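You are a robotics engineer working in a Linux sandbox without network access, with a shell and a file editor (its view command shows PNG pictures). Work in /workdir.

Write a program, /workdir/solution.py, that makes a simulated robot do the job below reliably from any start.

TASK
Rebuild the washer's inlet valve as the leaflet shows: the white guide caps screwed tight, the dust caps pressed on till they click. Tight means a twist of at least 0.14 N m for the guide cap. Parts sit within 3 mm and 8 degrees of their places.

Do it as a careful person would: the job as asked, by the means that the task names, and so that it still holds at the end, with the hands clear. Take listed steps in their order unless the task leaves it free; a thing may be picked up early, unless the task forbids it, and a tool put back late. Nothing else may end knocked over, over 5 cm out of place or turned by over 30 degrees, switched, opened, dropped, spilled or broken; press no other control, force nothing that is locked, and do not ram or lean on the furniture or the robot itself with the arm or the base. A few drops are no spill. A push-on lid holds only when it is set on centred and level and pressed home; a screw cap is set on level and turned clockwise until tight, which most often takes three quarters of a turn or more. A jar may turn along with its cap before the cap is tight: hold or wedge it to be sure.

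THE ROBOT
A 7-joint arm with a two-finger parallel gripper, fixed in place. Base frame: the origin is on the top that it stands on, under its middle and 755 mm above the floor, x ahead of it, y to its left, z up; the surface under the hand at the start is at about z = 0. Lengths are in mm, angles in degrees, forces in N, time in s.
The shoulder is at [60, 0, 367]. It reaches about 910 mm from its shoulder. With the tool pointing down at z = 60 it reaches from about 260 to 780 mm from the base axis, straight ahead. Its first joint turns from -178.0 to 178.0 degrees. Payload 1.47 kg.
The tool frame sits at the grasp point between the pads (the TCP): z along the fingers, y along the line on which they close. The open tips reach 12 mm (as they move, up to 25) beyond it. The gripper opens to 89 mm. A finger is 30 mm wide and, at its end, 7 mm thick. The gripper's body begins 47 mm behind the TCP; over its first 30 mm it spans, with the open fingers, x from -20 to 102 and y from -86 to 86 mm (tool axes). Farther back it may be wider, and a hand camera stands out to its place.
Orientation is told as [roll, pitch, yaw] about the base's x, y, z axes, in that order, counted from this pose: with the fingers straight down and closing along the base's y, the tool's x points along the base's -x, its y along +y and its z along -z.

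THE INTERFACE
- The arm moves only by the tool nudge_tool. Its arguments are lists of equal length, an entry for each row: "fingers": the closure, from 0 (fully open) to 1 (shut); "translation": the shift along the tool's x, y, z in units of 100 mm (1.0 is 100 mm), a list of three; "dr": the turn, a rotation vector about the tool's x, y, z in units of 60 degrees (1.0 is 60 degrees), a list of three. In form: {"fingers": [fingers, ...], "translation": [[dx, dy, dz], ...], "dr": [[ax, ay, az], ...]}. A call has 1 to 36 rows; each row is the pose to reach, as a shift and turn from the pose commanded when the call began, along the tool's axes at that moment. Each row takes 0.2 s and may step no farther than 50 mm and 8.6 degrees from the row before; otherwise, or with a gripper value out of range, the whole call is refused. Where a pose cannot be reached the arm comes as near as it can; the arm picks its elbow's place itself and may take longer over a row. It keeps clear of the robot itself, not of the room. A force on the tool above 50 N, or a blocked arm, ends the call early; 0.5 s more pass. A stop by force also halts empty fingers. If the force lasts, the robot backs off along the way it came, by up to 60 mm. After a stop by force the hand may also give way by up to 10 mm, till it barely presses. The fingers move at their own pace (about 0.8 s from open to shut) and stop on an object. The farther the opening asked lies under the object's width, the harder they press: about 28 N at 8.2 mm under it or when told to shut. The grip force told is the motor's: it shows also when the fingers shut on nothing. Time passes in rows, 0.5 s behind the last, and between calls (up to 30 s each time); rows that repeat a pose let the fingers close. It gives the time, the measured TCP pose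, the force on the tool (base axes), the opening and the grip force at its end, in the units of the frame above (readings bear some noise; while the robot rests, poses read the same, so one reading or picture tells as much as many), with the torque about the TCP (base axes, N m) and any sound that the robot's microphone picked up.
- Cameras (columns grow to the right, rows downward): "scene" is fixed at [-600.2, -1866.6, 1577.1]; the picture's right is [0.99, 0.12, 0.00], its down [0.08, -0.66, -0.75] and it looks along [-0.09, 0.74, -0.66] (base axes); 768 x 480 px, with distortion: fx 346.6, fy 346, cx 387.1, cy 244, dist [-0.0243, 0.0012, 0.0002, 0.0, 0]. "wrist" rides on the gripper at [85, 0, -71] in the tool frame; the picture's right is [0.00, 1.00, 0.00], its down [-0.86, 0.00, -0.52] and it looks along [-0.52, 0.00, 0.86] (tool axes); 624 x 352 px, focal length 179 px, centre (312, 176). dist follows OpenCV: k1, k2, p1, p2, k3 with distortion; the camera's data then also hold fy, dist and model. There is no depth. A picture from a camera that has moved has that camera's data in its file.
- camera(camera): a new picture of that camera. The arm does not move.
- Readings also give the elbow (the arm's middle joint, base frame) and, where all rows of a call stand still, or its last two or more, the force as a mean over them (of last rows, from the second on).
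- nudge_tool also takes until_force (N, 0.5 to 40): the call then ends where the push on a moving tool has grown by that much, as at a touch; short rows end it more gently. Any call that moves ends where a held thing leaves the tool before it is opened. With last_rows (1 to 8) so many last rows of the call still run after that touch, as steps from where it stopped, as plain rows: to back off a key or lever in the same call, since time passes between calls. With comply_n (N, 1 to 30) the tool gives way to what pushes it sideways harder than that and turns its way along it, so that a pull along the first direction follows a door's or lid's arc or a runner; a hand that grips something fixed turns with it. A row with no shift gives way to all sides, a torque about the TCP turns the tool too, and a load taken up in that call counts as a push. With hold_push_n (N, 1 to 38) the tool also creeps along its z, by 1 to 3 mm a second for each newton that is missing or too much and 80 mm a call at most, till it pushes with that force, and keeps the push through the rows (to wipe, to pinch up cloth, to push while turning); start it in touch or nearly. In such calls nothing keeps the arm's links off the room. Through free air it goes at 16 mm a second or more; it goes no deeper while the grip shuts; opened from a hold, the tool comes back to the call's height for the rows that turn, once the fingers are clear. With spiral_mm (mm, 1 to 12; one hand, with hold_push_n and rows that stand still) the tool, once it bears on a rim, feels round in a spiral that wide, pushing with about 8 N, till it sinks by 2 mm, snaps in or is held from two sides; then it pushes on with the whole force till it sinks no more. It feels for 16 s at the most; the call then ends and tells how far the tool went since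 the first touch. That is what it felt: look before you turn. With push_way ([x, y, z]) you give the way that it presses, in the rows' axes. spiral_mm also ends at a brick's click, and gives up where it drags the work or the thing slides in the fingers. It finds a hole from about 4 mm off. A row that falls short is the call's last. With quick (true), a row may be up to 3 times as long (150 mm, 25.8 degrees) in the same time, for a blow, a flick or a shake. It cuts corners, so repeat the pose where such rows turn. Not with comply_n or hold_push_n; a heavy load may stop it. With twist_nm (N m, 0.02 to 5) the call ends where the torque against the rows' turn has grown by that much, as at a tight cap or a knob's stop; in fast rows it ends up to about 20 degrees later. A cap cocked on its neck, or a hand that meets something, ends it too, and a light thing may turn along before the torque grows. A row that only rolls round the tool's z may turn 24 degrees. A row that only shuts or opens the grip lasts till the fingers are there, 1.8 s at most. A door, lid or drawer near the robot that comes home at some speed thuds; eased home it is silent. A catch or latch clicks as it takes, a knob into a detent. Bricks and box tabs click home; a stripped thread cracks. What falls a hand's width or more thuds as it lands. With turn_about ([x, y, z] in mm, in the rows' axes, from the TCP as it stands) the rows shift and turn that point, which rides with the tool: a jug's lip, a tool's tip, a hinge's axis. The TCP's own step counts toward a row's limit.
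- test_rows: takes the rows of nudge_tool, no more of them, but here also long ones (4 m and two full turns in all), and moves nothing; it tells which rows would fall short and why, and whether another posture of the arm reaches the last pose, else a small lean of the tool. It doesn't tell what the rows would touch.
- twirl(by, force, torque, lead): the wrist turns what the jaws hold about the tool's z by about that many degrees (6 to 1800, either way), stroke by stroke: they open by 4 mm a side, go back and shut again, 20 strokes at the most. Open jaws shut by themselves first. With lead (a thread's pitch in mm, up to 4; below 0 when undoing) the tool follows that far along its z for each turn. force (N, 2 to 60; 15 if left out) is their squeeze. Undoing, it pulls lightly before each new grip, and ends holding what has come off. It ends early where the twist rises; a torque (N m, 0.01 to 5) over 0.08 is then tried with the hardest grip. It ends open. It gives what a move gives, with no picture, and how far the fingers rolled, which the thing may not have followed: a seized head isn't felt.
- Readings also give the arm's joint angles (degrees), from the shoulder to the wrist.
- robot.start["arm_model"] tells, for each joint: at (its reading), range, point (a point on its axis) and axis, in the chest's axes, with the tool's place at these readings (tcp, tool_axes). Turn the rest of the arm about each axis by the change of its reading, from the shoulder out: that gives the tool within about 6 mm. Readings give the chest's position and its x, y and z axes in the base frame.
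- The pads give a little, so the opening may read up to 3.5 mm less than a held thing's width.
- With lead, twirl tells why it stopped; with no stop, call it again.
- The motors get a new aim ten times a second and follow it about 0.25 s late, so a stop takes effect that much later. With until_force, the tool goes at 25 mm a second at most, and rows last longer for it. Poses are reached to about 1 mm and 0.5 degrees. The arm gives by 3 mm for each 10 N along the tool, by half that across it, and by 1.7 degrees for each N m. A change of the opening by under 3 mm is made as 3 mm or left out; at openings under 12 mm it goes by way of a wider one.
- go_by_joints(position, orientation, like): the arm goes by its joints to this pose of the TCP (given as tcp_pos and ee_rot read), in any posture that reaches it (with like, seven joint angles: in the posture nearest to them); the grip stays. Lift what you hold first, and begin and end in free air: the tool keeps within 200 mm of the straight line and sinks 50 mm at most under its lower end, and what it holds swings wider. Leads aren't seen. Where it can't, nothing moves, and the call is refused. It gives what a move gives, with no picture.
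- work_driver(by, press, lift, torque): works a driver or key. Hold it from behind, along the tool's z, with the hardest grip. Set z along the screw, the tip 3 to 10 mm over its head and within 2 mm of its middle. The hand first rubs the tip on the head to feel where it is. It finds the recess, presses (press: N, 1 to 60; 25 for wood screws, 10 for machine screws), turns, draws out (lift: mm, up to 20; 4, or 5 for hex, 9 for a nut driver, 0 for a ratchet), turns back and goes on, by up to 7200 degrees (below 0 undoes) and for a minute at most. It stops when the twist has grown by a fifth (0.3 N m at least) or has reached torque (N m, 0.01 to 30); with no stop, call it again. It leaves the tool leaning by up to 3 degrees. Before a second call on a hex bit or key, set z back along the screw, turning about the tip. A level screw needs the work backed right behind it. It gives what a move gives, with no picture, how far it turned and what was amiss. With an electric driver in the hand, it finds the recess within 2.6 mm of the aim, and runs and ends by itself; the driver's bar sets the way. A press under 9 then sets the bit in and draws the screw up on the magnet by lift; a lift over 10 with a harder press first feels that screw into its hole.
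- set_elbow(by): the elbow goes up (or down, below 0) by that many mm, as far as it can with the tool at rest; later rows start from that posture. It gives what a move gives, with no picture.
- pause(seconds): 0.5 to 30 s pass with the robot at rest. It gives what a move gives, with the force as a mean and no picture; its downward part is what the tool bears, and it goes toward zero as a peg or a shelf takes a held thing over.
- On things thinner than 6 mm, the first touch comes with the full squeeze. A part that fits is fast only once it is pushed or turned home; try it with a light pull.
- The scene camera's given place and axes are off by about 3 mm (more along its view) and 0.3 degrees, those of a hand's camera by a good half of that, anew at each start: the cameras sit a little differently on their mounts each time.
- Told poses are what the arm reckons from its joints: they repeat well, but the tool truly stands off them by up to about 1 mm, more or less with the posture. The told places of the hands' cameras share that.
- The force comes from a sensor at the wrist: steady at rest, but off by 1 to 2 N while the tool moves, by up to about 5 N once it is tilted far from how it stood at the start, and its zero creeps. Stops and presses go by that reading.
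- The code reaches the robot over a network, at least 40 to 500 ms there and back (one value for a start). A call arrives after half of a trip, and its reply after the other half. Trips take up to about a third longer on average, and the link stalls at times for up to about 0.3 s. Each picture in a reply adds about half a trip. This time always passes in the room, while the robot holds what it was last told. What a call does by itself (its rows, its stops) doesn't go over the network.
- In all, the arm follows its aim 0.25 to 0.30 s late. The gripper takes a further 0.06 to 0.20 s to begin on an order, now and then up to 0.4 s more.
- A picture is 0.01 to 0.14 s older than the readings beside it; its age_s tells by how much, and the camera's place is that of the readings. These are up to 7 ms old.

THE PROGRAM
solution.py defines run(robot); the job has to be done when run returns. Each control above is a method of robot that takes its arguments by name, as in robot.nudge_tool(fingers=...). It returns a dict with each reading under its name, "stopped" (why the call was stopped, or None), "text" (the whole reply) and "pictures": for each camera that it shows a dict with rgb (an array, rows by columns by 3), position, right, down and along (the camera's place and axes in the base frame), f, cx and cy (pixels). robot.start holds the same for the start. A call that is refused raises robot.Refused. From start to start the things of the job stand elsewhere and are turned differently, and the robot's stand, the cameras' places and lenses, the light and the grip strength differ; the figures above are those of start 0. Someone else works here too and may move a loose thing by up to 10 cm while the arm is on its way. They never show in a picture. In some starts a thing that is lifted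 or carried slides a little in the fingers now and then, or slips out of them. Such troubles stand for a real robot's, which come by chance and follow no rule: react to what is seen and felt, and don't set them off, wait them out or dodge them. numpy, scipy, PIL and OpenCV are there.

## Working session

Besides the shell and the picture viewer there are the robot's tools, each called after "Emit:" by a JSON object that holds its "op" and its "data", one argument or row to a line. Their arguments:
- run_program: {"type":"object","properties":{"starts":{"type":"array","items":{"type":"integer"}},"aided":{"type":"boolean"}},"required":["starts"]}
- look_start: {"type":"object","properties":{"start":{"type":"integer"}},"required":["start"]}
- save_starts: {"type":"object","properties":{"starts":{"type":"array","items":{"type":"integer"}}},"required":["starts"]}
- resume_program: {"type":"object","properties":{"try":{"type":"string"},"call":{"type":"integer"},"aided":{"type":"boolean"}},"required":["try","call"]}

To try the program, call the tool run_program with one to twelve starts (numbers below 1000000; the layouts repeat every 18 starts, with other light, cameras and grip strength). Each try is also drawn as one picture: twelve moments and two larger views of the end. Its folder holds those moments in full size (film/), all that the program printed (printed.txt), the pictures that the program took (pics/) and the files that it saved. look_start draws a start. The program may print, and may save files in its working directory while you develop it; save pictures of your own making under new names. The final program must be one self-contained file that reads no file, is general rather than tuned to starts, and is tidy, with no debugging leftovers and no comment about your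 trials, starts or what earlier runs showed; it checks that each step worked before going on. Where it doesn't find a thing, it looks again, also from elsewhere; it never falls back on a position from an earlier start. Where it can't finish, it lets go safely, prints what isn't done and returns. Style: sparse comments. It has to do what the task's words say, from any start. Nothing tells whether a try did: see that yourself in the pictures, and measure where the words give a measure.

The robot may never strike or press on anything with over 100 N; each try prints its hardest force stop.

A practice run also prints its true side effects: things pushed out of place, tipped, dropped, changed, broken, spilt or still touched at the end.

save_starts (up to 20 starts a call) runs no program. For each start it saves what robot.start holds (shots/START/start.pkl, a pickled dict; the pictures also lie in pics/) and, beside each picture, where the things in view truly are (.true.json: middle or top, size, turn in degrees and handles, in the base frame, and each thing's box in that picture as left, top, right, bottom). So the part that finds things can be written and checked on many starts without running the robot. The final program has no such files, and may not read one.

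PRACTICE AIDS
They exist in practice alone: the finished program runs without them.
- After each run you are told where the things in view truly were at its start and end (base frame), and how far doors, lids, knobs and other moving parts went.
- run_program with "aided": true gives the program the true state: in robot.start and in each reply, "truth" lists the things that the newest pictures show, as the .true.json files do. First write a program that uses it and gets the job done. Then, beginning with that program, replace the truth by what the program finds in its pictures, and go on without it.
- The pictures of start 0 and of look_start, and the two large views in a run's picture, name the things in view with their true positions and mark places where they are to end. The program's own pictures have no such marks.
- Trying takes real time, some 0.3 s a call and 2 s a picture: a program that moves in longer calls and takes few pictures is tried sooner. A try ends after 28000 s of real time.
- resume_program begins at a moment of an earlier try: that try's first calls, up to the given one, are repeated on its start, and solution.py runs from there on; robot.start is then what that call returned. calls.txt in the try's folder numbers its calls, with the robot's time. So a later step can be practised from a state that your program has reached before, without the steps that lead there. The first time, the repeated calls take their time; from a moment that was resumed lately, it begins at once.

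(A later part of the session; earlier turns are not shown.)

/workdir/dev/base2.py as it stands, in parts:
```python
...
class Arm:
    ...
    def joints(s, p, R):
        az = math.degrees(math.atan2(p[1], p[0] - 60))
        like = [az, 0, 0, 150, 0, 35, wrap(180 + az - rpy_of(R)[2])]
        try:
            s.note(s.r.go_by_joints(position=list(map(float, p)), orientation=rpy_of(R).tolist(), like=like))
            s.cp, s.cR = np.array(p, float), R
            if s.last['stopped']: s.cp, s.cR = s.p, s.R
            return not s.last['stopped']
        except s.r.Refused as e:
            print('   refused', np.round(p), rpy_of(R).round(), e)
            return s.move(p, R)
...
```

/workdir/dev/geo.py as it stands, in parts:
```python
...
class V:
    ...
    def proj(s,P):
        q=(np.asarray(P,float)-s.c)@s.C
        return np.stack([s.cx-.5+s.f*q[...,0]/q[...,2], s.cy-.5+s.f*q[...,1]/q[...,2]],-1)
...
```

```bash
cd /workdir; grep -B5 -A3 "left the" runs/008_start11/printed.txt | cut -c1-170; echo; sed -n '/===== guide cap (0/,/===== guide cap (64/p' runs/008_start3/printed.txt | cut -c1-150; sed -n '/===== red sol/,/===== blue sol/p' runs/008_start4/printed.txt | cut -c1-150; grep -h straight runs/008*/printed.txt | cut -c1-150; grep -h "^pre\|^shut" runs/008_start7/printed.txt | head -12 | cut -c1-150
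```

```text
after t81 [275.1, -281.3, 104.2] e [ 0.3  0.  -0.3] F [0.2, 0.4, -0.1] Tz 0.02 gap 50.0 0.1 J [-37, 11, -12, 146, -12, 31, -38]
   truth [270.0, -281.0, 48.0] -90.0 0 [40.0, 56.0] aim [ 270.  -281.3] body (array([ 290., -282.]), -92.0)
===== valve diaphragm (64, -20)
pre t86 [234.0, -69.9, 73.5] e [-0.   0.1 -0.6] F [-0.1, 0.1, -0.3] Tz 0.01 gap 36.0 0.1 J [-24, -2, 2, 177, -13, 15, -10]
   truth [230.0, -70.0, 13.0] -90.0 0
   >> ['stopped in row 3: the held thing left the tool; the commanded pose is now the measured one']
shut t91 [234.4, -69.8, 39.1] e [ 0.4  0.2 -0. ] F [-0.2, 0.1, 0.6] Tz 0.01 gap 10.8 4.3 J [-22, 12, -8, 172, -38, 5, 9]
hover t99 [272.6, -345.3, 104.5] e [ 0.8 -0.  -0.6] F [-0.2, 0.3, 0.3] Tz 0.02 gap 10.8 4.0 J [-51, 17, -5, 137, -12, 32, -45]
   truth [268.0, -345.0, 78.0] -90.0 0 in hand [-0.6  0.3 -0.4] body (array([ 290., -282.]), -92.0)

===== guide cap (0, -20)
pre t278 [348.4, -4.6, 100.4] e [-1.6  0.4  1.4] F [0.3, 0.0, 0.3] Tz 0.01 gap 60.0 0.0 J [2, 0, -3, 166, 0, 14, -2]
   truth [350.0, -5.0, 35.0] -90.0 0
shut t283 [348.5, -4.6, 42.1] e [-1.5  0.4  1.1] F [0.3, 0.1, 0.3] Tz 0.02 gap 38.0 22.3 J [0, 17, 0, 163, 5, 0, -5]
hover t290 [261.3, -283.8, 138.5] e [ 0.3 -0.1  0.5] F [0.3, -0.1, -0.1] Tz 0.01 gap 38.0 22.3 J [-18, 0, -36, 154, 0, 26, -55]
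   truth [263.0, -283.0, 131.0] -90.0 0 in hand [ 1.7  0.8 -1.5] body (array([ 281., -284.]), -91.0)
   >> ["stopped in row 34: the force on the tool changed by as much as was asked; the commanded pose now lies on the row's line, as far along as the t
down t299 [261.6, -284.1, 83.0] e [ 0.6 -0.4  0. ] F [0.4, -0.2, 0.4] Tz 0.01 gap 38.0 22.3 J [-24, 14, -26, 153, 23, 16, -72]
   bottom at 47.0 of 40.3
   >> ["stopped in row 3: the force on the tool changed by as much as was asked; the commanded pose now lies on the row's line, as far along as the to
down t301 [261.5, -284.0, 83.0] e [ 0.5 -0.3  0. ] F [0.3, 0.0, 0.6] Tz 0.0 gap 38.0 22.4 J [-24, 14, -26, 153, 23, 16, -72]
   bottom at 47.0 of 40.3
   >> ["stopped in row 3: the force on the tool changed by as much as was asked; the commanded pose now lies on the row's line, as far along as the to
down t302 [261.6, -284.1, 83.0] e [ 0.6 -0.4  0. ] F [0.4, -0.1, 0.3] Tz 0.0 gap 38.0 22.1 J [-24, 14, -26, 153, 23, 16, -72]
   bottom at 47.0 of 40.3
  turn 207 t306 [261.2, -284.2, 82.1] e [ 0.2 -0.5  0.2] F [0.1, -0.1, -0.1] Tz 0.0 gap 38.0 22.4 J [15, 30, -60, 149, 61, 29, 108]
  turn 447 t317 [260.5, -283.6, 80.4] e [-0.5  0.1 -0.1] F [-3.2, -0.1, 0.1] Tz 0.02 gap 37.6 27.4 J [14, 29, -59, 149, 61, 29, 105]
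  turn 686 t328 [260.2, -283.9, 78.7] e [-0.8 -0.2 -0.5] F [-2.2, 0.3, 0.9] Tz 0.03 gap 37.6 22.4 J [14, 30, -59, 148, 62, 29, 103]
  turn 924 t338 [260.7, -283.9, 78.1] e [-0.3 -0.2  0.2] F [-1.7, 0.2, 1.4] Tz 0.03 gap 37.6 22.5 J [13, 30, -58, 148, 61, 28, 103]
  turn 1164 t351 [260.3, -283.7, 76.3] e [-0.7 -0.  -0.2] F [-3.8, 1.3, 2.4] Tz 0.02 gap 38.0 22.6 J [13, 30, -58, 148, 62, 29, 104]
   >> ['stopped in row 11: the torque grew by the amount asked; the commanded pose is now the measured one']
  turn 1266 t363 [261.3, -284.9, 75.6] e [ 0.3 -1.2 -0.4] F [0.1, -0.4, 0.6] Tz -0.1 gap 38.0 22.4 J [-14, 18, -34, 151, 37, 17, -16]
   tighten 1304.8000000000002 [0.12, 0.15, 0.19, 0.22, 0.22, 0.24, 0.23, 0.26, 0.25, 0.26, 0.2, 0.09, 0.47]
after t383 [261.3, -284.9, 164.5] e [ 0.3 -1.2 -0.5] F [0.4, -0.2, 0.0] Tz -0.01 gap 51.2 0.1 J [6, -10, -63, 153, -16, 32, -43]
   truth [261.0, -284.0, 64.0] 61.0 0 [34.0, 94.0] aim [ 261.  -283.7] body (array([ 281., -284.]), -91.0)
===== guide cap (64, -20)
===== red solenoid coil (-64, -20)
pre t547 [296.4, -545.6, 74.4] e [-0.6 -0.6 -0.2] F [0.7, 0.4, 0.3] Tz -0.01 gap 54.0 0.1 J [-42, 50, -29, 95, 33, 44, -87]
   truth [297.0, -545.0, 19.0] -90.0 0
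shut t552 [295.1, -545.6, 39.4] e [-0.3 -0.6 -0.2] F [0.6, 0.6, 0.6] Tz 0.01 gap 30.8 27.3 J [-44, 54, -27, 94, 34, 41, -88]
hover t562 [242.8, -154.0, 153.9] e [-1.6 -1.   0.3] F [0.6, 0.5, -0.5] Tz 0.0 gap 30.8 27.8 J [-16, -29, -32, 174, -27, 34, -6]
   truth [245.0, -155.0, 133.0] -106.0 0 in hand [ 0.7 -0.6 -0.3] body (array([ 246., -220.]), -106.0)
   >> ["stopped in row 17: the force on the tool changed by as much as was asked; the commanded pose now lies on the row's line, as far along as the t
down t568 [243.6, -153.3, 120.5] e [-0.8 -0.3  0. ] F [1.2, 0.8, -0.2] Tz 0.0 gap 30.8 26.7 J [-14, -17, -35, 175, -26, 21, -7]
   bottom at 85.9 of 62
   >> ["stopped in row 15: the force on the tool changed by as much as was asked; the commanded pose now lies on the row's line, as far along as the t
down t572 [244.0, -153.2, 105.7] e [-0.4 -0.2  0. ] F [1.2, 0.6, -0.5] Tz 0.0 gap 30.8 26.7 J [-12, -11, -37, 175, -24, 15, -9]
   bottom at 71.1 of 62
   >> ["stopped in row 10: the force on the tool changed by as much as was asked; the commanded pose now lies on the row's line, as far along as the t
down t574 [244.0, -153.4, 96.9] e [-0.4 -0.4  0. ] F [0.6, 0.8, 0.9] Tz 0.0 gap 30.8 27.5 J [-9, -7, -38, 174, -21, 12, -11]
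   bottom at 62.3 of 62
after t579 [243.1, -153.9, 134.9] e [-1.3 -0.9 -0.1] F [0.5, 0.4, 0.4] Tz 0.01 gap 50.0 0.0 J [-16, -22, -34, 174, -27, 27, -7]
   truth [246.0, -154.0, 76.0] -106.0 0 [62.0, 90.0] aim [ 244.4 -153. ] body (array([ 246., -220.]), -106.0)
===== yellow solenoid coil (0, -20)
pre t585 [296.4, -610.4, 74.1] e [-0.6 -0.4 -0.5] F [0.7, 0.5, 0.6] Tz 0.0 gap 53.2 0.1 J [-49, 60, -30, 75, 33, 54, -85]
   truth [297.0, -610.0, 19.0] -90.0 0
shut t592 [294.9, -611.2, 38.7] e [-0.5 -1.2 -0.9] F [0.8, 0.1, 0.4] Tz 0.01 gap 30.8 22.0 J [-50, 64, -28, 73, 34, 51, -86]
hover t600 [225.1, -215.5, 153.7] e [-1.7 -1.   0.1] F [1.0, 0.7, -0.4] Tz 0.0 gap 30.8 22.3 J [-17, -22, -43, 167, -28, 32, -18]
   truth [227.0, -216.0, 134.0] -106.0 0 in hand [ 0.4 -0.1  0.9] body (array([ 246., -220.]), -106.0)
   >> ["stopped in row 12: the force on the tool changed by as much as was asked; the commanded pose now lies on the row's line, as far along as the t
down t606 [225.4, -215.1, 125.5] e [-1.4 -0.6  0. ] F [0.7, 0.5, -0.2] Tz 0.0 gap 30.8 22.7 J [-13, -13, -46, 168, -24, 23, -21]
   bottom at 90.9 of 62
   >> ["stopped in row 11: the force on the tool changed by as much as was asked; the commanded pose now lies on the row's line, as far along as the t
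down t609 [225.6, -214.8, 114.6] e [-1.2 -0.3  0. ] F [1.1, 1.3, -0.6] Tz 0.01 gap 30.8 22.4 J [-10, -9, -48, 168, -20, 19, -23]
   bottom at 80.0 of 62
   >> ["stopped in row 3: the force on the tool changed by as much as was asked; the commanded pose now lies on the row's line, as far along as the to
down t610 [225.6, -214.7, 114.0] e [-1.2 -0.2  0. ] F [1.4, 1.0, -0.7] Tz 0.01 gap 30.8 22.9 J [-10, -9, -48, 168, -20, 19, -23]
   bottom at 79.4 of 62
after t616 [225.9, -215.3, 143.7] e [-0.9 -0.8 -0.3] F [0.7, 0.7, 0.3] Tz -0.01 gap 50.0 0.0 J [-16, -19, -44, 168, -27, 29, -19]
   truth [229.0, -215.0, 76.0] -105.0 0 [62.0, 90.0] aim [ 226.8 -214.5] body (array([ 246., -220.]), -106.0)
===== blue solenoid coil (64, -20)
straight t493 [300.2, -344.3, 239.9] e [ 0.2 -0.  -0.1] F [-0.1, 0.3, 0.2] Tz 0.01 gap 51.1 0.1 J [-51, -3, -4, 135, 0, 47, -55]
straight t387 [299.5, -283.1, 239.8] e [-0.5  0.6 -0.2] F [0.3, -0.3, 0.2] Tz 0.01 gap 51.2 0.1 J [-49, -12, -1, 145, 0, 47, -50]
straight t128 [299.8, -277.6, 239.7] e [-0.2  0.4 -0.3] F [0.3, -0.4, 0.4] Tz 0.0 gap 50.4 0.1 J [-48, -12, -1, 145, 0, 47, -49]
straight t442 [300.1, -215.5, 240.2] e [ 0.1 -0.   0.2] F [0.9, 0.4, 0.4] Tz -0.01 gap 51.2 0.0 J [-41, -22, -1, 154, -1, 48, -41]
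straight t658 [299.7, -276.4, 239.9] e [-0.3 -0.4 -0.1] F [1.0, 0.9, 0.4] Tz 0.0 gap 50.0 0.1 J [-48, -13, -1, 146, 0, 47, -49]
straight t81 [300.4, -295.4, 239.6] e [ 0.4  0.2 -0.4] F [0.1, 0.1, 0.0] Tz 0.01 gap 50.3 0.1 J [-49, -10, -2, 143, 0, 47, -50]
straight t275 [300.3, -231.7, 240.0] e [0.3 0.1 0. ] F [0.0, -0.1, -0.1] Tz 0.0 gap 51.2 0.0 J [-42, -19, -2, 152, -1, 48, -43]
straight t583 [300.0, -264.4, 240.0] e [ 0.  -0.2  0. ] F [-0.2, 0.0, -0.1] Tz -0.02 gap 50.0 0.0 J [-46, -15, -2, 148, -1, 47, -47]
pre t27 [186.4, 59.7, 73.6] e [-0.5 -0.3  0.1] F [0.2, -0.1, -0.2] Tz 0.0 gap 36.4 0.1 J [1, -7, 26, 180, 27, 23, 0]
shut t31 [186.5, 59.7, 38.4] e [-0.4 -0.3 -0.1] F [0.1, 0.1, 0.0] Tz -0.01 gap 10.4 3.7 J [2, 11, 21, 178, 17, 7, 5]
pre t55 [186.9, -5.2, 73.2] e [ 0.  -0.2 -0.3] F [0.3, -0.1, 0.0] Tz 0.0 gap 36.4 0.0 J [61, -35, -93, 177, -70, 45, 41]
shut t60 [186.9, -4.8, 39.2] e [0.  0.2 0.7] F [0.2, 0.2, 0.8] Tz 0.01 gap 10.4 3.9 J [84, -35, -119, 172, -84, 39, 52]
pre t84 [186.0, -70.2, 73.5] e [-0.7 -0.2 -0. ] F [0.4, -0.2, 0.1] Tz 0.0 gap 36.4 0.0 J [-40, -6, 16, 180, -13, 21, -11]
shut t89 [187.0, -70.0, 38.6] e [0.3 0.  0.1] F [0.3, -0.6, 2.6] Tz 0.01 gap 10.4 3.8 J [-50, 12, 11, 173, -59, 14, 21]
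pre t110 [243.5, 60.2, 80.5] e [-0.1  0.2 -0. ] F [0.3, -0.1, -0.1] Tz 0.0 gap 31.3 0.0 J [-16, -6, 39, 176, 24, 18, 0]
shut t115 [243.7, 60.3, 45.3] e [ 0.1  0.3 -0.2] F [0.2, -0.1, -0.1] Tz 0.01 gap 8.8 24.8 J [-7, 10, 16, 174, -20, 5, 28]
pre t136 [243.5, -4.8, 80.7] e [-0.7  0.2  0.3] F [0.3, -0.1, -0.1] Tz 0.0 gap 30.8 0.1 J [-15, -6, 16, 177, 6, 18, -5]
shut t140 [244.4, -5.2, 46.0] e [ 0.2 -0.2  0.6] F [0.3, 0.0, 0.0] Tz 0.01 gap 8.8 24.6 J [-13, 9, 5, 174, -19, 7, 11]
pre t161 [243.3, -70.2, 80.1] e [-0.1 -0.2 -0.4] F [0.3, -0.2, 0.0] Tz 0.0 gap 30.8 0.1 J [-33, -5, 13, 176, -7, 16, -13]
shut t165 [242.9, -69.9, 45.5] e [-0.5  0.1 -0. ] F [0.2, -0.1, 0.0] Tz 0.0 gap 8.8 25.0 J [-34, 11, 2, 172, -45, 7, 14]
```

```bash
cd /workdir/dev; cat > t7.py <<'E'
from geo import *
import glob
from scipy.ndimage import map_coordinates as mc
runs=['006_start0','007_start2','008_start3','008_start4','008_start7','008_start11']
def hsv(c):
    h=cv2.cvtColor(np.array([[c]],np.float32)/255,cv2.COLOR_RGB2HSV)[0,0]; return '%4.0f %.2f %.2f'%((h[0]+60)%360-60,h[1],h[2])
for run in runs:
    S=pickle.load(open(f'runs/{run}/shots.pkl','rb'))
    out={}
    for tag,r in S:
        v=V(r['pictures']['wrist'])
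        out.setdefault('hand',[]).append(np.median(v.rgb[325:345,270:350].reshape(-1,3),0))
        if tag!='pre': continue
        for t in r['truth']:
            c=np.array(t['centre']); n=t['name']
            if np.linalg.norm(c[:2]-r['tcp_pos'][:2])>12 or t['tilt']>5 or c[2]>40: continue
            def px(P): 
                uv=v.proj(P); return v.rgb[int(round(uv[1])),int(round(uv[0]))]
            if 'dust' in n: out.setdefault(n,[]).append(px([c[0],c[1],44])); out.setdefault(n+' side',[]).append(px([c[0]+16,c[1],22]))
            if 'coil' in n: out.setdefault(n,[]).append(px([c[0]+10,c[1]+9,22])); 
            if 'guide' in n: out.setdefault(n,[]).append(px([c[0]+13,c[1],33])); out.setdefault(n+' side',[]).append(px([c[0]+17,c[1]+6,18]))
            out.setdefault('tray',[]).append(px([c[0]+25,c[1]+25,5]))
    v=V(S[0][1]['pictures']['wrist']); uv=v.proj([[x,y,0] for x in (365,375) for y in range(-600,100,30)]).round().astype(int); uv=uv[(uv[:,0]>0)&(uv[:,0]<624)&(uv[:,1]>0)]
    out['wood']=list(v.rgb[uv[:,1],uv[:,0]])
    print(run)
    for k,c in out.items():
        c=np.array(c,float); o=np.argsort(c.sum(1)); print('   %-22s'%k,hsv(np.median(c,0)),'|',hsv(c[o[0]]),'|',hsv(c[o[-1]]))
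for s in range(18):
    im=pickle.load(open(f'shots/{s}/start.pkl','rb'))['pictures']['wrist']['rgb']; f=im.astype(float)
    g=(f[...,1]>1.15*f[...,0])&(f[...,1]>1.15*f[...,2])&(f[...,1]>40)
    print(s,hsv(np.median(im[325:345,270:350].reshape(-1,3),0)),'|',hsv(np.median(f[g],0)) if g.sum()>50 else '', '| noise %.1f'%(f[325:345,270:350]-cv2.GaussianBlur(f,(0,0),2)[325:345,270:350]).std())
E
python t7.py
```

```text
006_start0
   hand                     13 0.05 0.70 |   29 0.18 0.46 |  -40 0.03 0.87
   tray                    116 0.41 0.30 |  107 0.50 0.18 |  121 0.40 0.44
   guide cap                20 0.08 0.57 |   29 0.15 0.55 |   23 0.09 0.59
   guide cap side           40 0.05 0.47 |   42 0.17 0.40 |   43 0.05 0.51
   red solenoid coil         7 0.75 0.40 |    7 0.75 0.40 |    7 0.75 0.40
   yellow solenoid coil     46 0.79 0.56 |   46 0.79 0.56 |   46 0.79 0.56
   blue solenoid coil      211 0.78 0.35 |  211 0.78 0.35 |  211 0.78 0.35
   red dust cap              4 0.73 0.56 |    4 0.73 0.56 |    4 0.73 0.56
   red dust cap side         4 0.74 0.56 |    4 0.74 0.56 |    4 0.74 0.56
   blue dust cap           216 0.64 0.50 |  216 0.64 0.50 |  216 0.64 0.50
   blue dust cap side      213 0.72 0.54 |  213 0.72 0.54 |  213 0.72 0.54
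   wood                     17 0.64 0.38 |   18 0.75 0.21 |   19 0.44 0.49
007_start2
   hand                    273 0.04 0.80 |  -11 0.07 0.61 |  244 0.06 0.99
   tray                    125 0.42 0.35 |   80 0.23 0.10 |  134 0.39 0.55
   guide cap               291 0.04 0.69 |  -37 0.05 0.67 |  -60 0.04 0.72
   guide cap side          240 0.06 0.67 |  270 0.01 0.54 |  227 0.05 0.70
   red solenoid coil         7 0.65 0.53 |    7 0.65 0.53 |    7 0.65 0.53
   yellow solenoid coil     48 0.62 0.72 |   48 0.62 0.72 |   48 0.62 0.72
   blue solenoid coil      214 0.65 0.53 |  214 0.65 0.53 |  214 0.65 0.53
   red dust cap              1 0.68 0.70 |    1 0.68 0.70 |    1 0.68 0.70
   red dust cap side         2 0.70 0.67 |    2 0.70 0.67 |    2 0.70 0.67
   blue dust cap           218 0.63 0.71 |  218 0.63 0.71 |  218 0.63 0.71
   blue dust cap side      214 0.74 0.74 |  214 0.74 0.74 |  214 0.74 0.74
   wood                     21 0.64 0.46 |   16 0.64 0.27 |   19 0.52 0.62
008_start3
   hand                    -12 0.04 0.81 |   24 0.17 0.58 |  -60 0.00 1.00
   tray                    118 0.42 0.33 |  110 0.41 0.11 |  124 0.36 0.52
   guide cap                28 0.08 0.64 |   27 0.15 0.64 |   20 0.08 0.70
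   guide cap side           90 0.02 0.49 |   41 0.16 0.39 |  120 0.01 0.51
   red solenoid coil         6 0.75 0.49 |    6 0.75 0.49 |    6 0.75 0.49
   yellow solenoid coil     47 0.78 0.60 |   47 0.78 0.60 |   47 0.78 0.60
   blue solenoid coil      213 0.75 0.42 |  213 0.75 0.42 |  213 0.75 0.42
   red dust cap              4 0.72 0.69 |    4 0.72 0.69 |    4 0.72 0.69
   red dust cap side         4 0.72 0.64 |    4 0.72 0.64 |    4 0.72 0.64
   blue dust cap           215 0.64 0.65 |  215 0.64 0.65 |  215 0.64 0.65
   blue dust cap side      213 0.72 0.66 |  213 0.72 0.66 |  213 0.72 0.66
   wood                     47 0.39 0.36 |   21 0.78 0.16 |   80 0.06 0.73
008_start4
   hand                    254 0.03 0.78 |   23 0.12 0.57 |  245 0.05 0.95
   tray                    125 0.39 0.33 |  128 0.45 0.13 |  133 0.40 0.55
   guide cap               -12 0.03 0.71 |   22 0.09 0.72 |  -20 0.02 0.71
   guide cap side          210 0.06 0.53 |   42 0.12 0.43 |  220 0.06 0.57
   red solenoid coil         3 0.74 0.55 |    3 0.74 0.55 |    3 0.74 0.55
   yellow solenoid coil     48 0.75 0.79 |   48 0.75 0.79 |   48 0.75 0.79
   blue solenoid coil      216 0.83 0.49 |  216 0.83 0.49 |  216 0.83 0.49
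   red dust cap              2 0.69 0.71 |    2 0.69 0.71 |    2 0.69 0.71
   red dust cap side         4 0.70 0.65 |    4 0.70 0.65 |    4 0.70 0.65
   blue dust cap           216 0.63 0.67 |  216 0.63 0.67 |  216 0.63 0.67
   blue dust cap side      214 0.74 0.68 |  214 0.74 0.68 |  214 0.74 0.68
   wood                     20 0.62 0.49 |   18 0.69 0.27 |   21 0.41 0.62
008_start7
   hand                     19 0.07 0.82 |   27 0.24 0.59 |    5 0.04 0.97
   tray                    112 0.39 0.31 |   53 0.32 0.11 |  120 0.37 0.49
   guide cap                26 0.12 0.69 |   29 0.14 0.69 |   22 0.11 0.81
   guide cap side           34 0.09 0.59 |   35 0.20 0.46 |   34 0.10 0.63
   red solenoid coil         5 0.74 0.59 |    5 0.74 0.59 |    5 0.74 0.59
   yellow solenoid coil     44 0.76 0.65 |   44 0.76 0.65 |   44 0.76 0.65
   blue solenoid coil      213 0.70 0.51 |  213 0.70 0.51 |  213 0.70 0.51
   red dust cap              3 0.70 0.73 |    3 0.70 0.73 |    3 0.70 0.73
   red dust cap side         5 0.77 0.64 |    5 0.77 0.64 |    5 0.77 0.64
   blue dust cap           217 0.59 0.62 |  217 0.59 0.62 |  217 0.59 0.62
   blue dust cap side      213 0.71 0.54 |  213 0.71 0.54 |  213 0.71 0.54
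   wood                     21 0.63 0.51 |   17 0.68 0.22 |   16 0.33 0.71
008_start11
   hand                    275 0.03 0.72 |   26 0.12 0.47 |  235 0.05 0.92
   tray                    120 0.38 0.29 |  118 0.45 0.22 |  133 0.41 0.45
   guide cap                 0 0.02 0.61 |   28 0.09 0.58 |   24 0.03 0.67
   guide cap side          210 0.06 0.41 |   60 0.10 0.30 |  210 0.05 0.44
   red solenoid coil        10 0.71 0.31 |   10 0.71 0.31 |   10 0.71 0.31
   yellow solenoid coil     50 0.74 0.47 |   50 0.74 0.47 |   50 0.74 0.47
   blue solenoid coil      209 0.76 0.29 |  209 0.76 0.29 |  209 0.76 0.29
   red dust cap              2 0.69 0.58 |    2 0.69 0.58 |    2 0.69 0.58
   red dust cap side         2 0.70 0.51 |    2 0.70 0.51 |    2 0.70 0.51
   blue dust cap           216 0.67 0.62 |  216 0.67 0.62 |  216 0.67 0.62
   blue dust cap side      215 0.76 0.58 |  215 0.76 0.58 |  215 0.76 0.58
   wood                     45 0.29 0.37 |   23 0.70 0.15 |  111 0.04 0.70
0   26 0.19 0.72 |  111 0.39 0.47 | noise 0.7
1   31 0.25 0.66 |  119 0.29 0.55 | noise 0.7
2   22 0.23 0.67 |  120 0.33 0.49 | noise 1.8
3   29 0.27 0.79 |  112 0.38 0.57 | noise 0.9
4   25 0.21 0.68 |  119 0.34 0.47 | noise 1.4
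5   24 0.18 0.82 |  118 0.32 0.64 | noise 1.3
6   29 0.21 0.78 |  113 0.38 0.56 | noise 0.9
7   23 0.17 0.83 |  119 0.29 0.66 | noise 1.4
8   28 0.24 0.66 |  108 0.43 0.44 | noise 1.3
9   26 0.16 0.84 |  129 0.39 0.62 | noise 0.9
10   32 0.26 0.75 |  119 0.31 0.59 | noise 4.9
11   29 0.17 0.58 |  120 0.35 0.47 | noise 2.3
12   25 0.13 0.68 |  124 0.37 0.53 | noise 1.5
13   30 0.20 0.62 |  116 0.39 0.47 | noise 0.7
14   26 0.20 0.80 |  105 0.38 0.53 | noise 6.5
15   23 0.14 0.59 |  125 0.38 0.47 | noise 5.1
16   26 0.21 0.64 |  116 0.37 0.49 | noise 1.3
17   65 0.06 0.68 |  130 0.42 0.55 | noise 3.1
```

```bash
mkdir -p /workdir/src; cd /workdir/src; cat > a_head.py <<'E'
"""Rebuilds the washer's inlet valve from the parts on the two trays, guided by the wrist camera."""
import math
from dataclasses import dataclass, replace

import cv2
import numpy as np
from scipy.ndimage import maximum_filter
from scipy.optimize import least_squares
from scipy.spatial.transform import Rotation

UP = np.array([0.0, 0.0, 1.0])
DOWN = np.diag([-1.0, 1.0, -1.0])


def turn(axis, degrees):
    return Rotation.from_euler(axis, degrees, degrees=True).as_matrix()


def hand(yaw, lean=0.0):
    """Tool axes: the camera on the side yaw + 180, the fingers leaning away from it."""
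    return turn('z', yaw) @ turn('y', -lean) @ DOWN


def angles(axes):
    return Rotation.from_matrix(axes @ DOWN).as_euler('xyz', degrees=True)


def wrap(angle, period=360.0):
    return (angle + period / 2) % period - period / 2


def norm(v):
    return float(np.linalg.norm(v))


def tip(gap):
    """How far the finger tips reach beyond the TCP."""
    return math.sqrt(55 ** 2 - (gap / 2 - 8.9) ** 2) - 30.04


E
cat > b_shapes.py <<'E'
# ---------------------------------------------------------------- shapes

@dataclass(frozen=True)
class Round:
    """An upright cylinder, with openings of radius hole (top) and bore (bottom)."""
    r: float
    lo: float
    hi: float
    colour: str
    hole: float = 0.0
    bore: float = 0.0
    face: str = ''
    rim_only: bool = False
    x: float = 0.0
    y: float = 0.0

    def moved(self, x, y, z):
        return replace(self, x=self.x + x, y=self.y + y, lo=self.lo + z, hi=self.hi + z)

    def ring(self, r, z, t):
        return np.c_[self.x + r * np.cos(t), self.y + r * np.sin(t), z + 0 * t]

    def edges(self, eye, pitch):
        circles = [(self.r, self.hi), (self.hole, self.hi)]
        if not self.rim_only:
            circles += [(self.r, self.lo), (self.bore, self.lo)]
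        for r, z in circles:
            if r:
                t = np.linspace(0, 2 * np.pi, max(10, int(2 * np.pi * r / pitch)), endpoint=False)
                yield self.ring(r, z, t), np.c_[-np.sin(t), np.cos(t), 0 * t]
        away = math.hypot(eye[0] - self.x, eye[1] - self.y)
        if away > 1.2 * self.r and not self.rim_only:
            z = np.arange(self.lo + pitch / 2, self.hi, pitch)
            for side in (-1, 1):
                t = math.atan2(eye[1] - self.y, eye[0] - self.x) + side * math.acos(self.r / away)
                yield self.ring(self.r, z, t + 0 * z), np.tile(UP, (len(z), 1))

    def faces(self):
        t = np.linspace(0, 2 * np.pi, 12, endpoint=False)
        up = np.tile(UP, (12, 1))
        yield self.ring((self.hole + self.r) / 2, self.hi, t), up, self.face or self.colour
        if not self.rim_only:
            yield self.ring((self.bore + self.r) / 2, self.lo, t), -up, self.face or self.colour
            t = np.linspace(0, 6 * np.pi, 40, endpoint=False)
            z = self.lo + (self.hi - self.lo) * np.linspace(0.2, 0.8, 40)
            yield self.ring(self.r, z, t), np.c_[np.cos(t), np.sin(t), 0 * t], self.colour

    def hides(self, eye, rays):
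        o = eye[:2] - [self.x, self.y]
        a, b = (rays[:, :2] ** 2).sum(1) + 1e-9, rays[:, :2] @ o

        def within(r):
            root = np.sqrt(np.maximum(b * b - a * (o @ o - r * r), 0))
            return (-b - root) / a, (-b + root) / a

        slab = (np.array([[self.lo + 0.3], [self.hi - 0.3]]) - eye[2]) / rays[:, 2]
        enter, leave = within(self.r - 0.3)
        enter = np.maximum(np.maximum(enter, slab.min(0)), 0)
        leave = np.minimum(np.minimum(leave, slab.max(0)), 1)
        first, last = within(min(self.hole, self.bore) + 0.3)
        return (leave > enter) & ((first > enter) | (last < leave))


@dataclass(frozen=True)
class Block:
    lo: tuple
    hi: tuple
    colour: str = ''
    rim_only: bool = False

    def moved(self, x, y, z):
        return replace(self, lo=tuple(np.add(self.lo, (x, y, z))), hi=tuple(np.add(self.hi, (x, y, z))))

    def edges(self, eye, pitch):
        for k in range(3):
            run = np.arange(self.lo[k] + pitch / 2, self.hi[k], pitch * (3 if self.rim_only else 1))
            for a in (self.lo, self.hi):
                for b in (self.lo, self.hi):
                    points = np.empty((len(run), 3))
                    points[:, k], points[:, k - 1], points[:, k - 2] = run, a[k - 1], b[k - 2]
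                    if self.rim_only:
                        points = points[points[:, 2] == self.hi[2]]
                    yield points, np.tile(np.eye(3)[k], (len(points), 1))

    def faces(self):
        middle, size = np.add(self.lo, self.hi) / 2, np.subtract(self.hi, self.lo)
        spread = np.array([[1, 1, 1], [1, -1, -1], [-1, 1, -1], [-1, -1, 1]]) * size / 4
        for out in np.r_[np.eye(3), -np.eye(3)] if self.colour else ():
            yield middle + out * size / 2 + spread * (out == 0), np.tile(out, (4, 1)), self.colour

    def hides(self, eye, rays):
        a, b = (np.add(self.lo, 0.3) - eye) / rays, (np.subtract(self.hi, 0.3) - eye) / rays
        return np.minimum(np.maximum(a, b).min(1), 1) > np.maximum(np.minimum(a, b).max(1), 0)


@dataclass
class Pose:
    at: np.ndarray
    axes: np.ndarray

    @property
    def yaw(self):
        return math.degrees(math.atan2(self.axes[1, 0], self.axes[0, 0]))

    def world(self, points):
        return np.asarray(points, float) @ self.axes.T + self.at

    def local(self, points):
        return (np.asarray(points, float) - self.at) @ self.axes

    def shifted(self, by, yaw=0.0):
        return Pose(self.at + by, turn('z', yaw) @ self.axes)


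def upright(x, y, z, yaw=0.0):
    return Pose(np.array([x, y, z], float), turn('z', yaw))


def hidden(shape, pose, eye, points):
    rays = (points - eye) @ pose.axes + 1e-7
    return np.any([piece.hides(pose.local(eye), rays) for piece in shape], axis=0)


def coil(colour):
    return [Round(15.6, 0, 28, colour, 8.9, 8.9, 'steel'), Block((-10, 12, 11), (10, 19, 21), colour),
            Block((-6.4, 19, 13), (-5.6, 26, 19)), Block((5.6, 19, 13), (6.4, 26, 19))]


DIAPHRAGM = [Round(10, 0, 3, 'black'), Round(7, 3, 16, 'white', 4.7)]
PLUNGER = [Round(4.4, 0, 29.2, 'steel')]
GUIDE_CAP = [Round(19, 0, 28, 'white', bore=15.5), Round(6.7, 28, 60, 'white')]
SCREEN = [Round(8.9, 0, 9, 'steel'), Block((-7, -1.5, 9), (7, 1.5, 22), 'black')]


def dust_cap(colour):
    return [Round(15.8, 0, 38.6, colour, bore=13.4)]


SEATS = [(-64, -20), (0, -20), (64, -20)]
INLETS = [(-36, 45), (36, 45)]
SEAT = Round(15, 20, 45.3, 'ivory', 10.4, 10.4, rim_only=True)
INLET = Round(13, 20, 56, 'ivory', 9.4, 9.4, rim_only=True)
PLATE = Block((-99.3, -67.5, 0), (99.3, 67.5, 8.5), rim_only=True)


E
cat > c_vision.py <<'E'
# ---------------------------------------------------------------- vision

TINTS = {'steel': (0.03, -0.02), 'ivory': (0.10, -0.20), 'green': (-0.40, -0.42), 'wood': (0.52, -0.38),
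         'red': (1.00, -0.10), 'yellow': (0.16, -1.00), 'blue': (-0.65, 0.48)}


def sample(image, uv):
    uv = uv.astype(np.float32)
    return cv2.remap(image, uv[..., 0], uv[..., 1], cv2.INTER_LINEAR, borderMode=cv2.BORDER_REPLICATE)


class View:
    """A wrist picture, prepared for matching shapes against its edges and colours."""

    def __init__(self, picture, tool, gap, mount):
        self.told = Pose(np.array(picture['position'], float), Rotation.from_matrix(
            np.array([picture['right'], picture['down'], picture['along']], float).T).as_matrix())
        self.f, self.centre = picture['f'], np.array([picture['cx'], picture['cy']]) - 0.5
        self.remount(mount)
        fingers = [Block((-87, -110, -150), (30, 110, -45))]
        for side in (-1, 1):
            for width, inner, outer, back, front in ((16, -0.3, 9, 36, -1), (19, 0, 45, 90, 27)):
                y = sorted((side * (gap / 2 + inner), side * (gap / 2 + outer)))
                fingers.append(Block((-width, y[0], tip(gap) - back), (width, y[1], tip(gap) - front)))
        self.in_the_way = [(fingers, tool)]

        rgb = picture['rgb'].astype(np.float32)
        self.size = np.array(rgb.shape[1::-1])
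        rgb = cv2.GaussianBlur(rgb, (0, 0), 0.6)
        grey = rgb.mean(2)
        level = cv2.GaussianBlur(grey, (0, 0), 5)[..., None] + 25
        gy, gx = (g / level for g in np.gradient(rgb, axis=(0, 1)))
        self.tensor = np.dstack([(gx * gx).mean(2), (gx * gy).mean(2), (gy * gy).mean(2)])
        self.rgb, self.level = rgb, level[..., 0]
        tint = np.log((rgb[..., ::2] + 8) / (rgb[..., 1:2] + 8))
        far = np.array([((tint - np.float32(t)) ** 2).sum(2) for t in TINTS.values()])
        near = np.exp((far.min(0) - far) / 0.06)
        self.colour = dict(zip(TINTS, near / near.sum(0)))
        plain = self.colour['steel'] + self.colour['ivory']
        bright = (grey + 8) / (cv2.GaussianBlur(grey, (0, 0), 9) + 8)
        self.colour.update(steel=plain, ivory=plain * np.clip(4 * bright - 3, 0, 1),
                           white=plain * np.clip(3 * bright - 1.7, 0, 1), black=np.clip(3.8 - 4 * bright, 0, 1))

    def remount(self, mount):
        self.camera = Pose(self.told.world(mount[:3]),
                           self.told.axes @ Rotation.from_rotvec(mount[3:], degrees=True).as_matrix())

    def project(self, points):
        q = self.camera.local(points)
        return self.centre + self.f * q[..., :2] / np.maximum(q[..., 2:], 1)

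    def grain(self, point):
        """The size of a pixel at this point."""
        return max(self.camera.local(point)[2], 60) / self.f

    def sees(self, points):
        uv = self.project(points)
        seen = ((uv > 3) & (uv < self.size - 4)).all(1)
        for shape, pose in self.in_the_way:
            seen &= ~hidden(shape, pose, self.camera.at, points)
        return seen

    def outline(self, shape, pose, pitch):
        """The edge points that face the camera, their normals in the picture, and which of them are in view."""
        eye = self.camera.at
        points, along = map(np.concatenate, zip(*(e for piece in shape for e in piece.edges(pose.local(eye), pitch))))
        points, along = pose.world(points), along @ pose.axes.T
        front = ~hidden(shape, pose, eye, points)
        points, along = points[front], along[front]
        normals = (self.project(points + 0.1 * along) - self.project(points))[:, ::-1] * [-1, 1]
        return points, normals / (np.linalg.norm(normals, axis=1, keepdims=True) + 1e-9), self.sees(points)

    def skin(self, shape, pose):
        """Surface points in view, by their colour."""
        eye, found = self.camera.at, {}
        for points, out, colour in (face for piece in shape for face in piece.faces()):
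            points = pose.world(points)
            facing = (out @ pose.axes.T) @ (eye - pose.at) > 0.3 * norm(eye - pose.at)
            found.setdefault(colour, []).append(points[facing])
        for colour, points in found.items():
            points = np.concatenate(points)
            points = points[~hidden(shape, pose, eye, points) & self.sees(points)]
            if len(points) > 2:
                yield colour, points

    def match(self, shape, pose, shifts=np.zeros((1, 3))):
        """How well the shape fits the picture at each shift from the pose, from 0 to 1."""
        size = sum(piece.r for piece in shape if isinstance(piece, Round))
        points, n, seen = self.outline(shape, pose, max(1.5 * self.grain(pose.at), size / 10))
        if seen.sum() < max(8, 0.4 * len(seen)):
            return np.zeros(len(shifts))
        points, n = points[seen], n[seen]
        tensor = sample(self.tensor, self.project(points + shifts[:, None]))
        across = np.maximum((tensor * np.c_[n[:, 0] ** 2, 2 * n[:, 0] * n[:, 1], n[:, 1] ** 2]).sum(2), 0)
        total = tensor[..., 0] + tensor[..., 2]
        edge = ((2 * across - total) / (total + 1e-5) * np.sqrt(total) / (np.sqrt(total) + 0.04)).mean(1)
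        tints = [sample(self.colour[colour], self.project(spots + shifts[:, None])).mean(1)
                 for colour, spots in self.skin(shape, pose)]
        return np.maximum(edge, 0) * np.prod(np.add(tints, 0.15) / 1.15, axis=0) ** (1 / max(len(tints), 1))

    def scan(self, shape, pose, reach, step):
        """The match on a level grid round the pose: the grid's x, its y, and the matches."""
        xs, ys = (np.arange(-r, r + step / 2, step) for r in np.broadcast_to(reach, 2))
        scores = np.zeros((len(xs), len(ys)))
        for i in np.array_split(np.arange(len(xs)), math.ceil(len(xs) * step / 42)):
            for j in np.array_split(np.arange(len(ys)), math.ceil(len(ys) * step / 42)):
                grid = np.stack(np.meshgrid(xs[i], ys[j], 0.0, indexing='ij'), -1).reshape(-1, 3)
                middle = grid.mean(0)
                scores[np.ix_(i, j)] = self.match(shape, pose.shifted(middle), grid - middle).reshape(len(i), -1)
        return pose.at[0] + xs, pose.at[1] + ys, scores

    def edges_near(self, shape, pose, reach):
        """For points of the outline: the point, its normal, the edge found within reach pixels, and a weight."""
        points, n, seen = self.outline(shape, pose, 1.2 * self.grain(pose.at))
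        points, n = points[seen], n[seen]
        if not len(points):
            return points, n, n, np.zeros(0)
        uv = self.project(points)
        t = np.arange(-reach - 0.75, reach + 0.8, 0.25)
        line = cv2.remap(self.rgb, *np.float32(uv[:, None] + n[:, None] * t[:, None]).transpose(2, 0, 1), cv2.INTER_CUBIC)
        slope, t = np.linalg.norm(line[:, 4:] - line[:, :-4], axis=2), t[2:-2]
        a, b, c = slope[:, :-2], slope[:, 1:-1], slope[:, 2:]
        peaks = b * (b >= a) * (b > c)
        k = (peaks * np.exp(-0.5 * (t[1:-1] / reach) ** 2)).argmax(1)
        a, b, c, peak = (m[np.arange(len(k)), k] for m in (a, b, c, peaks))
        offset = t[k + 1] + 0.125 * np.clip((a - c) / np.minimum(a - 2 * b + c, -1e-6), -2, 2)
        strength = peak / sample(self.level, uv[None])[0]
        return points, n, uv + n * offset[:, None], np.clip(strength / 0.15 - 0.25, 0, 1)


def fit(views, shape, place, x, slack, reaches=(1.5, 1.25, 1.0)):
    """Adjusts x, within about slack, until the shape at place(x) lies on the edges in the views."""
    start = x = np.array(x, float)
    for reach in reaches:
        pose = place(x)
        seen = [view.edges_near(shape, pose, reach) for view in views]
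        own = [pose.local(points) for points, *_ in seen]

        def misses(x):
            now = place(x)
            return np.concatenate([((view.project(now.world(points)) - uv) * n).sum(1) * weight
                                   for view, points, (_, n, uv, weight) in zip(views, own, seen)]
                                  + [0.3 * (x - start) / slack])

        x = least_squares(misses, x, loss='cauchy', f_scale=0.35).x
    return x


def settle(view, shape, pose, turns=False):
    """The pose, shifted on the level (and turned) to lie on the edges nearby."""
    def place(x):
        return pose.shifted([x[0], x[1], 0], x[2] * turns)

    return place(fit([view], shape, place, [0, 0, 0], [3, 3, 6]))


def peaks(xs, ys, scores, apart, least):
    size = 2 * int(apart / (xs[1] - xs[0])) + 1
    i, j = np.nonzero((scores == maximum_filter(scores, size)) & (scores > least))
    return sorted(zip(scores[i, j], xs[i], ys[j]), reverse=True)


E
cd ../dev; cat > lib.py <<'E'
import pickle,sys,glob,time
for f in ('a_head','b_shapes','c_vision'): exec(compile(open(f'/workdir/src/{f}.py').read(),f,'exec'))
np.set_printoptions(precision=2,suppress=True,linewidth=200)
def rot(rpy): return Rotation.from_euler('xyz', rpy, degrees=True).as_matrix() @ DOWN
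def load(run): return pickle.load(open(f'/workdir/runs/{run}/shots.pkl','rb'))
def mk(r,mount=np.zeros(6)):
    v=View(r['pictures']['wrist'],Pose(np.array(r['tcp_pos']),rot(r['ee_rot'])),r['finger_gap'],mount); v.raw=r['pictures']['wrist']['rgb']; return v
def draw(v,items,s=5,pad=8,pitch=1.5):
    U=[]
    for shape,pose in items:
        p,n,seen=v.outline(shape,pose,pitch); U.append(v.project(p[seen]))
    A=np.concatenate(U)
    if not len(A): return np.zeros((10,10,3),np.uint8)
    lo=np.maximum(A.min(0)-pad,0).astype(int); hi=np.minimum(A.max(0)+pad+1,[624,352]).astype(int)
    if s>20: s=s/max(hi-lo)
    im=cv2.resize(v.raw[lo[1]:hi[1],lo[0]:hi[0]],None,fx=s,fy=s,interpolation=cv2.INTER_CUBIC)
    for u,c in zip(U,[(255,0,255),(0,255,255),(255,255,0)]*20):
        for p in u:
            q=(p-lo+.5)*s-.5; cv2.circle(im,(int(round(q[0])),int(round(q[1]))),1,c,-1)
    return im[::-1,::-1]
def tile(ims,out='/workdir/v/a.png',W=1500):
    rows=[];cur=[];w=0
    for i in ims:
        if cur and w+i.shape[1]>W: rows.append(cur);cur=[];w=0
        cur.append(i);w+=i.shape[1]+3
    rows.append(cur)
    H=sum(max(i.shape[0] for i in r)+3 for r in rows); W=max(sum(i.shape[1]+3 for i in r) for r in rows)
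    O=np.zeros((H,W,3),np.uint8);y=0
    for r in rows:
        x=0
        for i in r: O[y:y+i.shape[0],x:x+i.shape[1]]=i; x+=i.shape[1]+3
        y+=max(i.shape[0] for i in r)+3
    cv2.imwrite(out,O[...,::-1])
def shape_of(n):
    if 'coil' in n: return coil(n.split()[0])
    if 'dust' in n: return dust_cap(n.split()[0])
    return {'valve diaphragm':DIAPHRAGM,'steel plunger':PLUNGER,'guide cap':GUIDE_CAP,'inlet screen':SCREEN}.get(n)
def tpose(t):
    p=upright(*t['centre'][:2],t['foot_top_z'][0],t['yaw'])
    if 'coil' in t['name']: p.at=p.world([0,-1.6,0]).round()
    return p
RUNS=['007_start2','008_start3','008_start4','008_start7','008_start11']
BARE=[SEAT.moved(*s,0) for s in SEATS]+[INLET.moved(*s,0) for s in INLETS]+[PLATE]
E
cat > t8.py <<'E'
from lib import *
def find_body(v,centre,reach):
    step=2
    maps=[]
    for sh in (SEAT,INLET):
        xs,ys,m=v.scan([sh],upright(*centre,0),reach,step); maps.append(maximum_filter(m,3).astype(np.float32))
    best=[]
    for yaw in range(-180,180,2):
        tot=0
        for m,posts in zip(maps,(SEATS,INLETS)):
            for p in posts:
                d=turn('z',yaw)[:2,:2]@p/step
                tot=tot+cv2.warpAffine(m,np.array([[1,0,-d[1]],[0,1,-d[0]]]),m.shape[::-1])
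        i,j=np.unravel_index(tot.argmax(),tot.shape); best.append((tot[i,j]/5,xs[i],ys[j],yaw))
    best.sort(reverse=True)
    return best[0],[b for b in best if abs(wrap(b[3]-best[0][3]))>20][0]
M={}
for run in RUNS:
    S=load(run); t0=time.time()
    tb=[t for t in S[0][1]['truth'] if 'body' in t['name']][0]
    v=mk(S[0][1]); b,b2=find_body(v,(300,-250),(180,300))
    print(run,tb['centre'],tb['yaw'],np.array(b),np.array(b2),'%.1fs'%(time.time()-t0))
    pose=settle(v,BARE,upright(b[1],b[2],0,b[3]),True)
    vs=[mk(r) for t,r in S[:5]]
    # per view coarse, then joint
    x=np.r_[pose.at[:2],pose.yaw,np.zeros(6)]
    def place(x):
        for v in vs: v.remount(x[3:])
        return upright(x[0],x[1],0,x[2])
    x=fit(vs,BARE,place,x,[5,5,5,3,3,3,.5,.5,.5],(6,5,4,3,2.5,2,1.5,1.25,1,1))
    pose=place(x); M[run]=x
    print('   ',x,'%.1fs'%(time.time()-t0))
    for v in vs:
        p=settle(v,BARE,pose,True); print('      ',p.at-pose.at,round(p.yaw-pose.yaw,2),v.match(BARE,pose))
pickle.dump(M,open('v/mounts.pkl','wb'))
tile([draw(v,[(BARE,pose)],s=480) for v in vs])
E
python t8.py
```

```text
007_start2 [226.0, -192.0, 28.0] -92.0 [   0.49  228.   -192.    -92.  ] [   0.39  282.   -480.     90.  ] 0.9s
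    [ 226.45 -192.17  -91.71   -0.23    1.96   -1.67    0.09    0.36   -0.68] 1.7s
       [ 0.27 -0.12  0.  ] -0.06 [0.56]
       [ 0.07 -0.06  0.  ] -0.01 [0.66]
       [ 0.09 -0.05  0.  ] -0.01 [0.69]
       [0.03 0.24 0.  ] -0.07 [0.74]
       [-0.23 -0.09  0.  ] 0.05 [0.71]
008_start3 [281.0, -284.0, 28.0] -91.0 [   0.57  280.   -288.    -90.  ] [   0.4  312.  -308.    24. ] 0.8s
    [ 281.09 -284.63  -90.64    0.39   -0.21   -0.72    0.18   -0.21    0.07] 1.5s
       [ 0.02 -0.18  0.  ] 0.0 [0.63]
       [-0.11  0.1   0.  ] -0.01 [0.72]
       [0.11 0.01 0.  ] 0.07 [0.72]
       [-0.02  0.16  0.  ] -0.06 [0.72]
       [-0.04 -0.15  0.  ] 0.03 [0.75]
008_start4 [246.0, -222.0, 28.0] -106.0 [   0.53  244.   -222.   -104.  ] [   0.4  272.  -250.    10. ] 0.8s
    [ 245.94 -220.92 -105.55    0.74    0.02   -0.27    0.27   -0.09    0.09] 1.4s
       [ 0.22 -0.03  0.  ] 0.05 [0.59]
       [ 0.29 -0.22  0.  ] 0.05 [0.67]
       [-0.15  0.    0.  ] -0.05 [0.72]
       [-0.03  0.02  0.  ] -0.07 [0.7]
       [0.08 0.08 0.  ] -0.01 [0.74]
008_start7 [248.0, -297.0, 28.0] -94.0 [   0.47  250.   -296.    -94.  ] [   0.36  282.   -318.     22.  ] 0.8s
    [ 248.03 -296.84  -94.14    1.63    1.48    0.18    0.12   -0.11    0.25] 1.4s
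       [0.12 0.02 0.  ] 0.03 [0.55]
       [0.11 0.07 0.  ] 0.0 [0.64]
       [ 0.03 -0.02  0.  ] 0.03 [0.68]
       [-0.13  0.03  0.  ] 0.03 [0.68]
       [ 0.01 -0.09  0.  ] -0.04 [0.69]
008_start11 [290.0, -282.0, 28.0] -92.0 [   0.48  288.   -286.    -92.  ] [   0.37  322.   -306.     24.  ] 0.8s
    [ 290.12 -282.6   -91.8    -1.53   -1.34   -0.03    0.21   -0.14   -0.06] 1.4s
       [ 0.1  -0.06  0.  ] -0.05 [0.56]
       [0.01 0.1  0.  ] -0.04 [0.68]
       [ 0.05 -0.12  0.  ] -0.0 [0.69]
       [0.03 0.11 0.  ] 0.02 [0.67]
       [-0.13 -0.04  0.  ] 0.01 [0.72]
```

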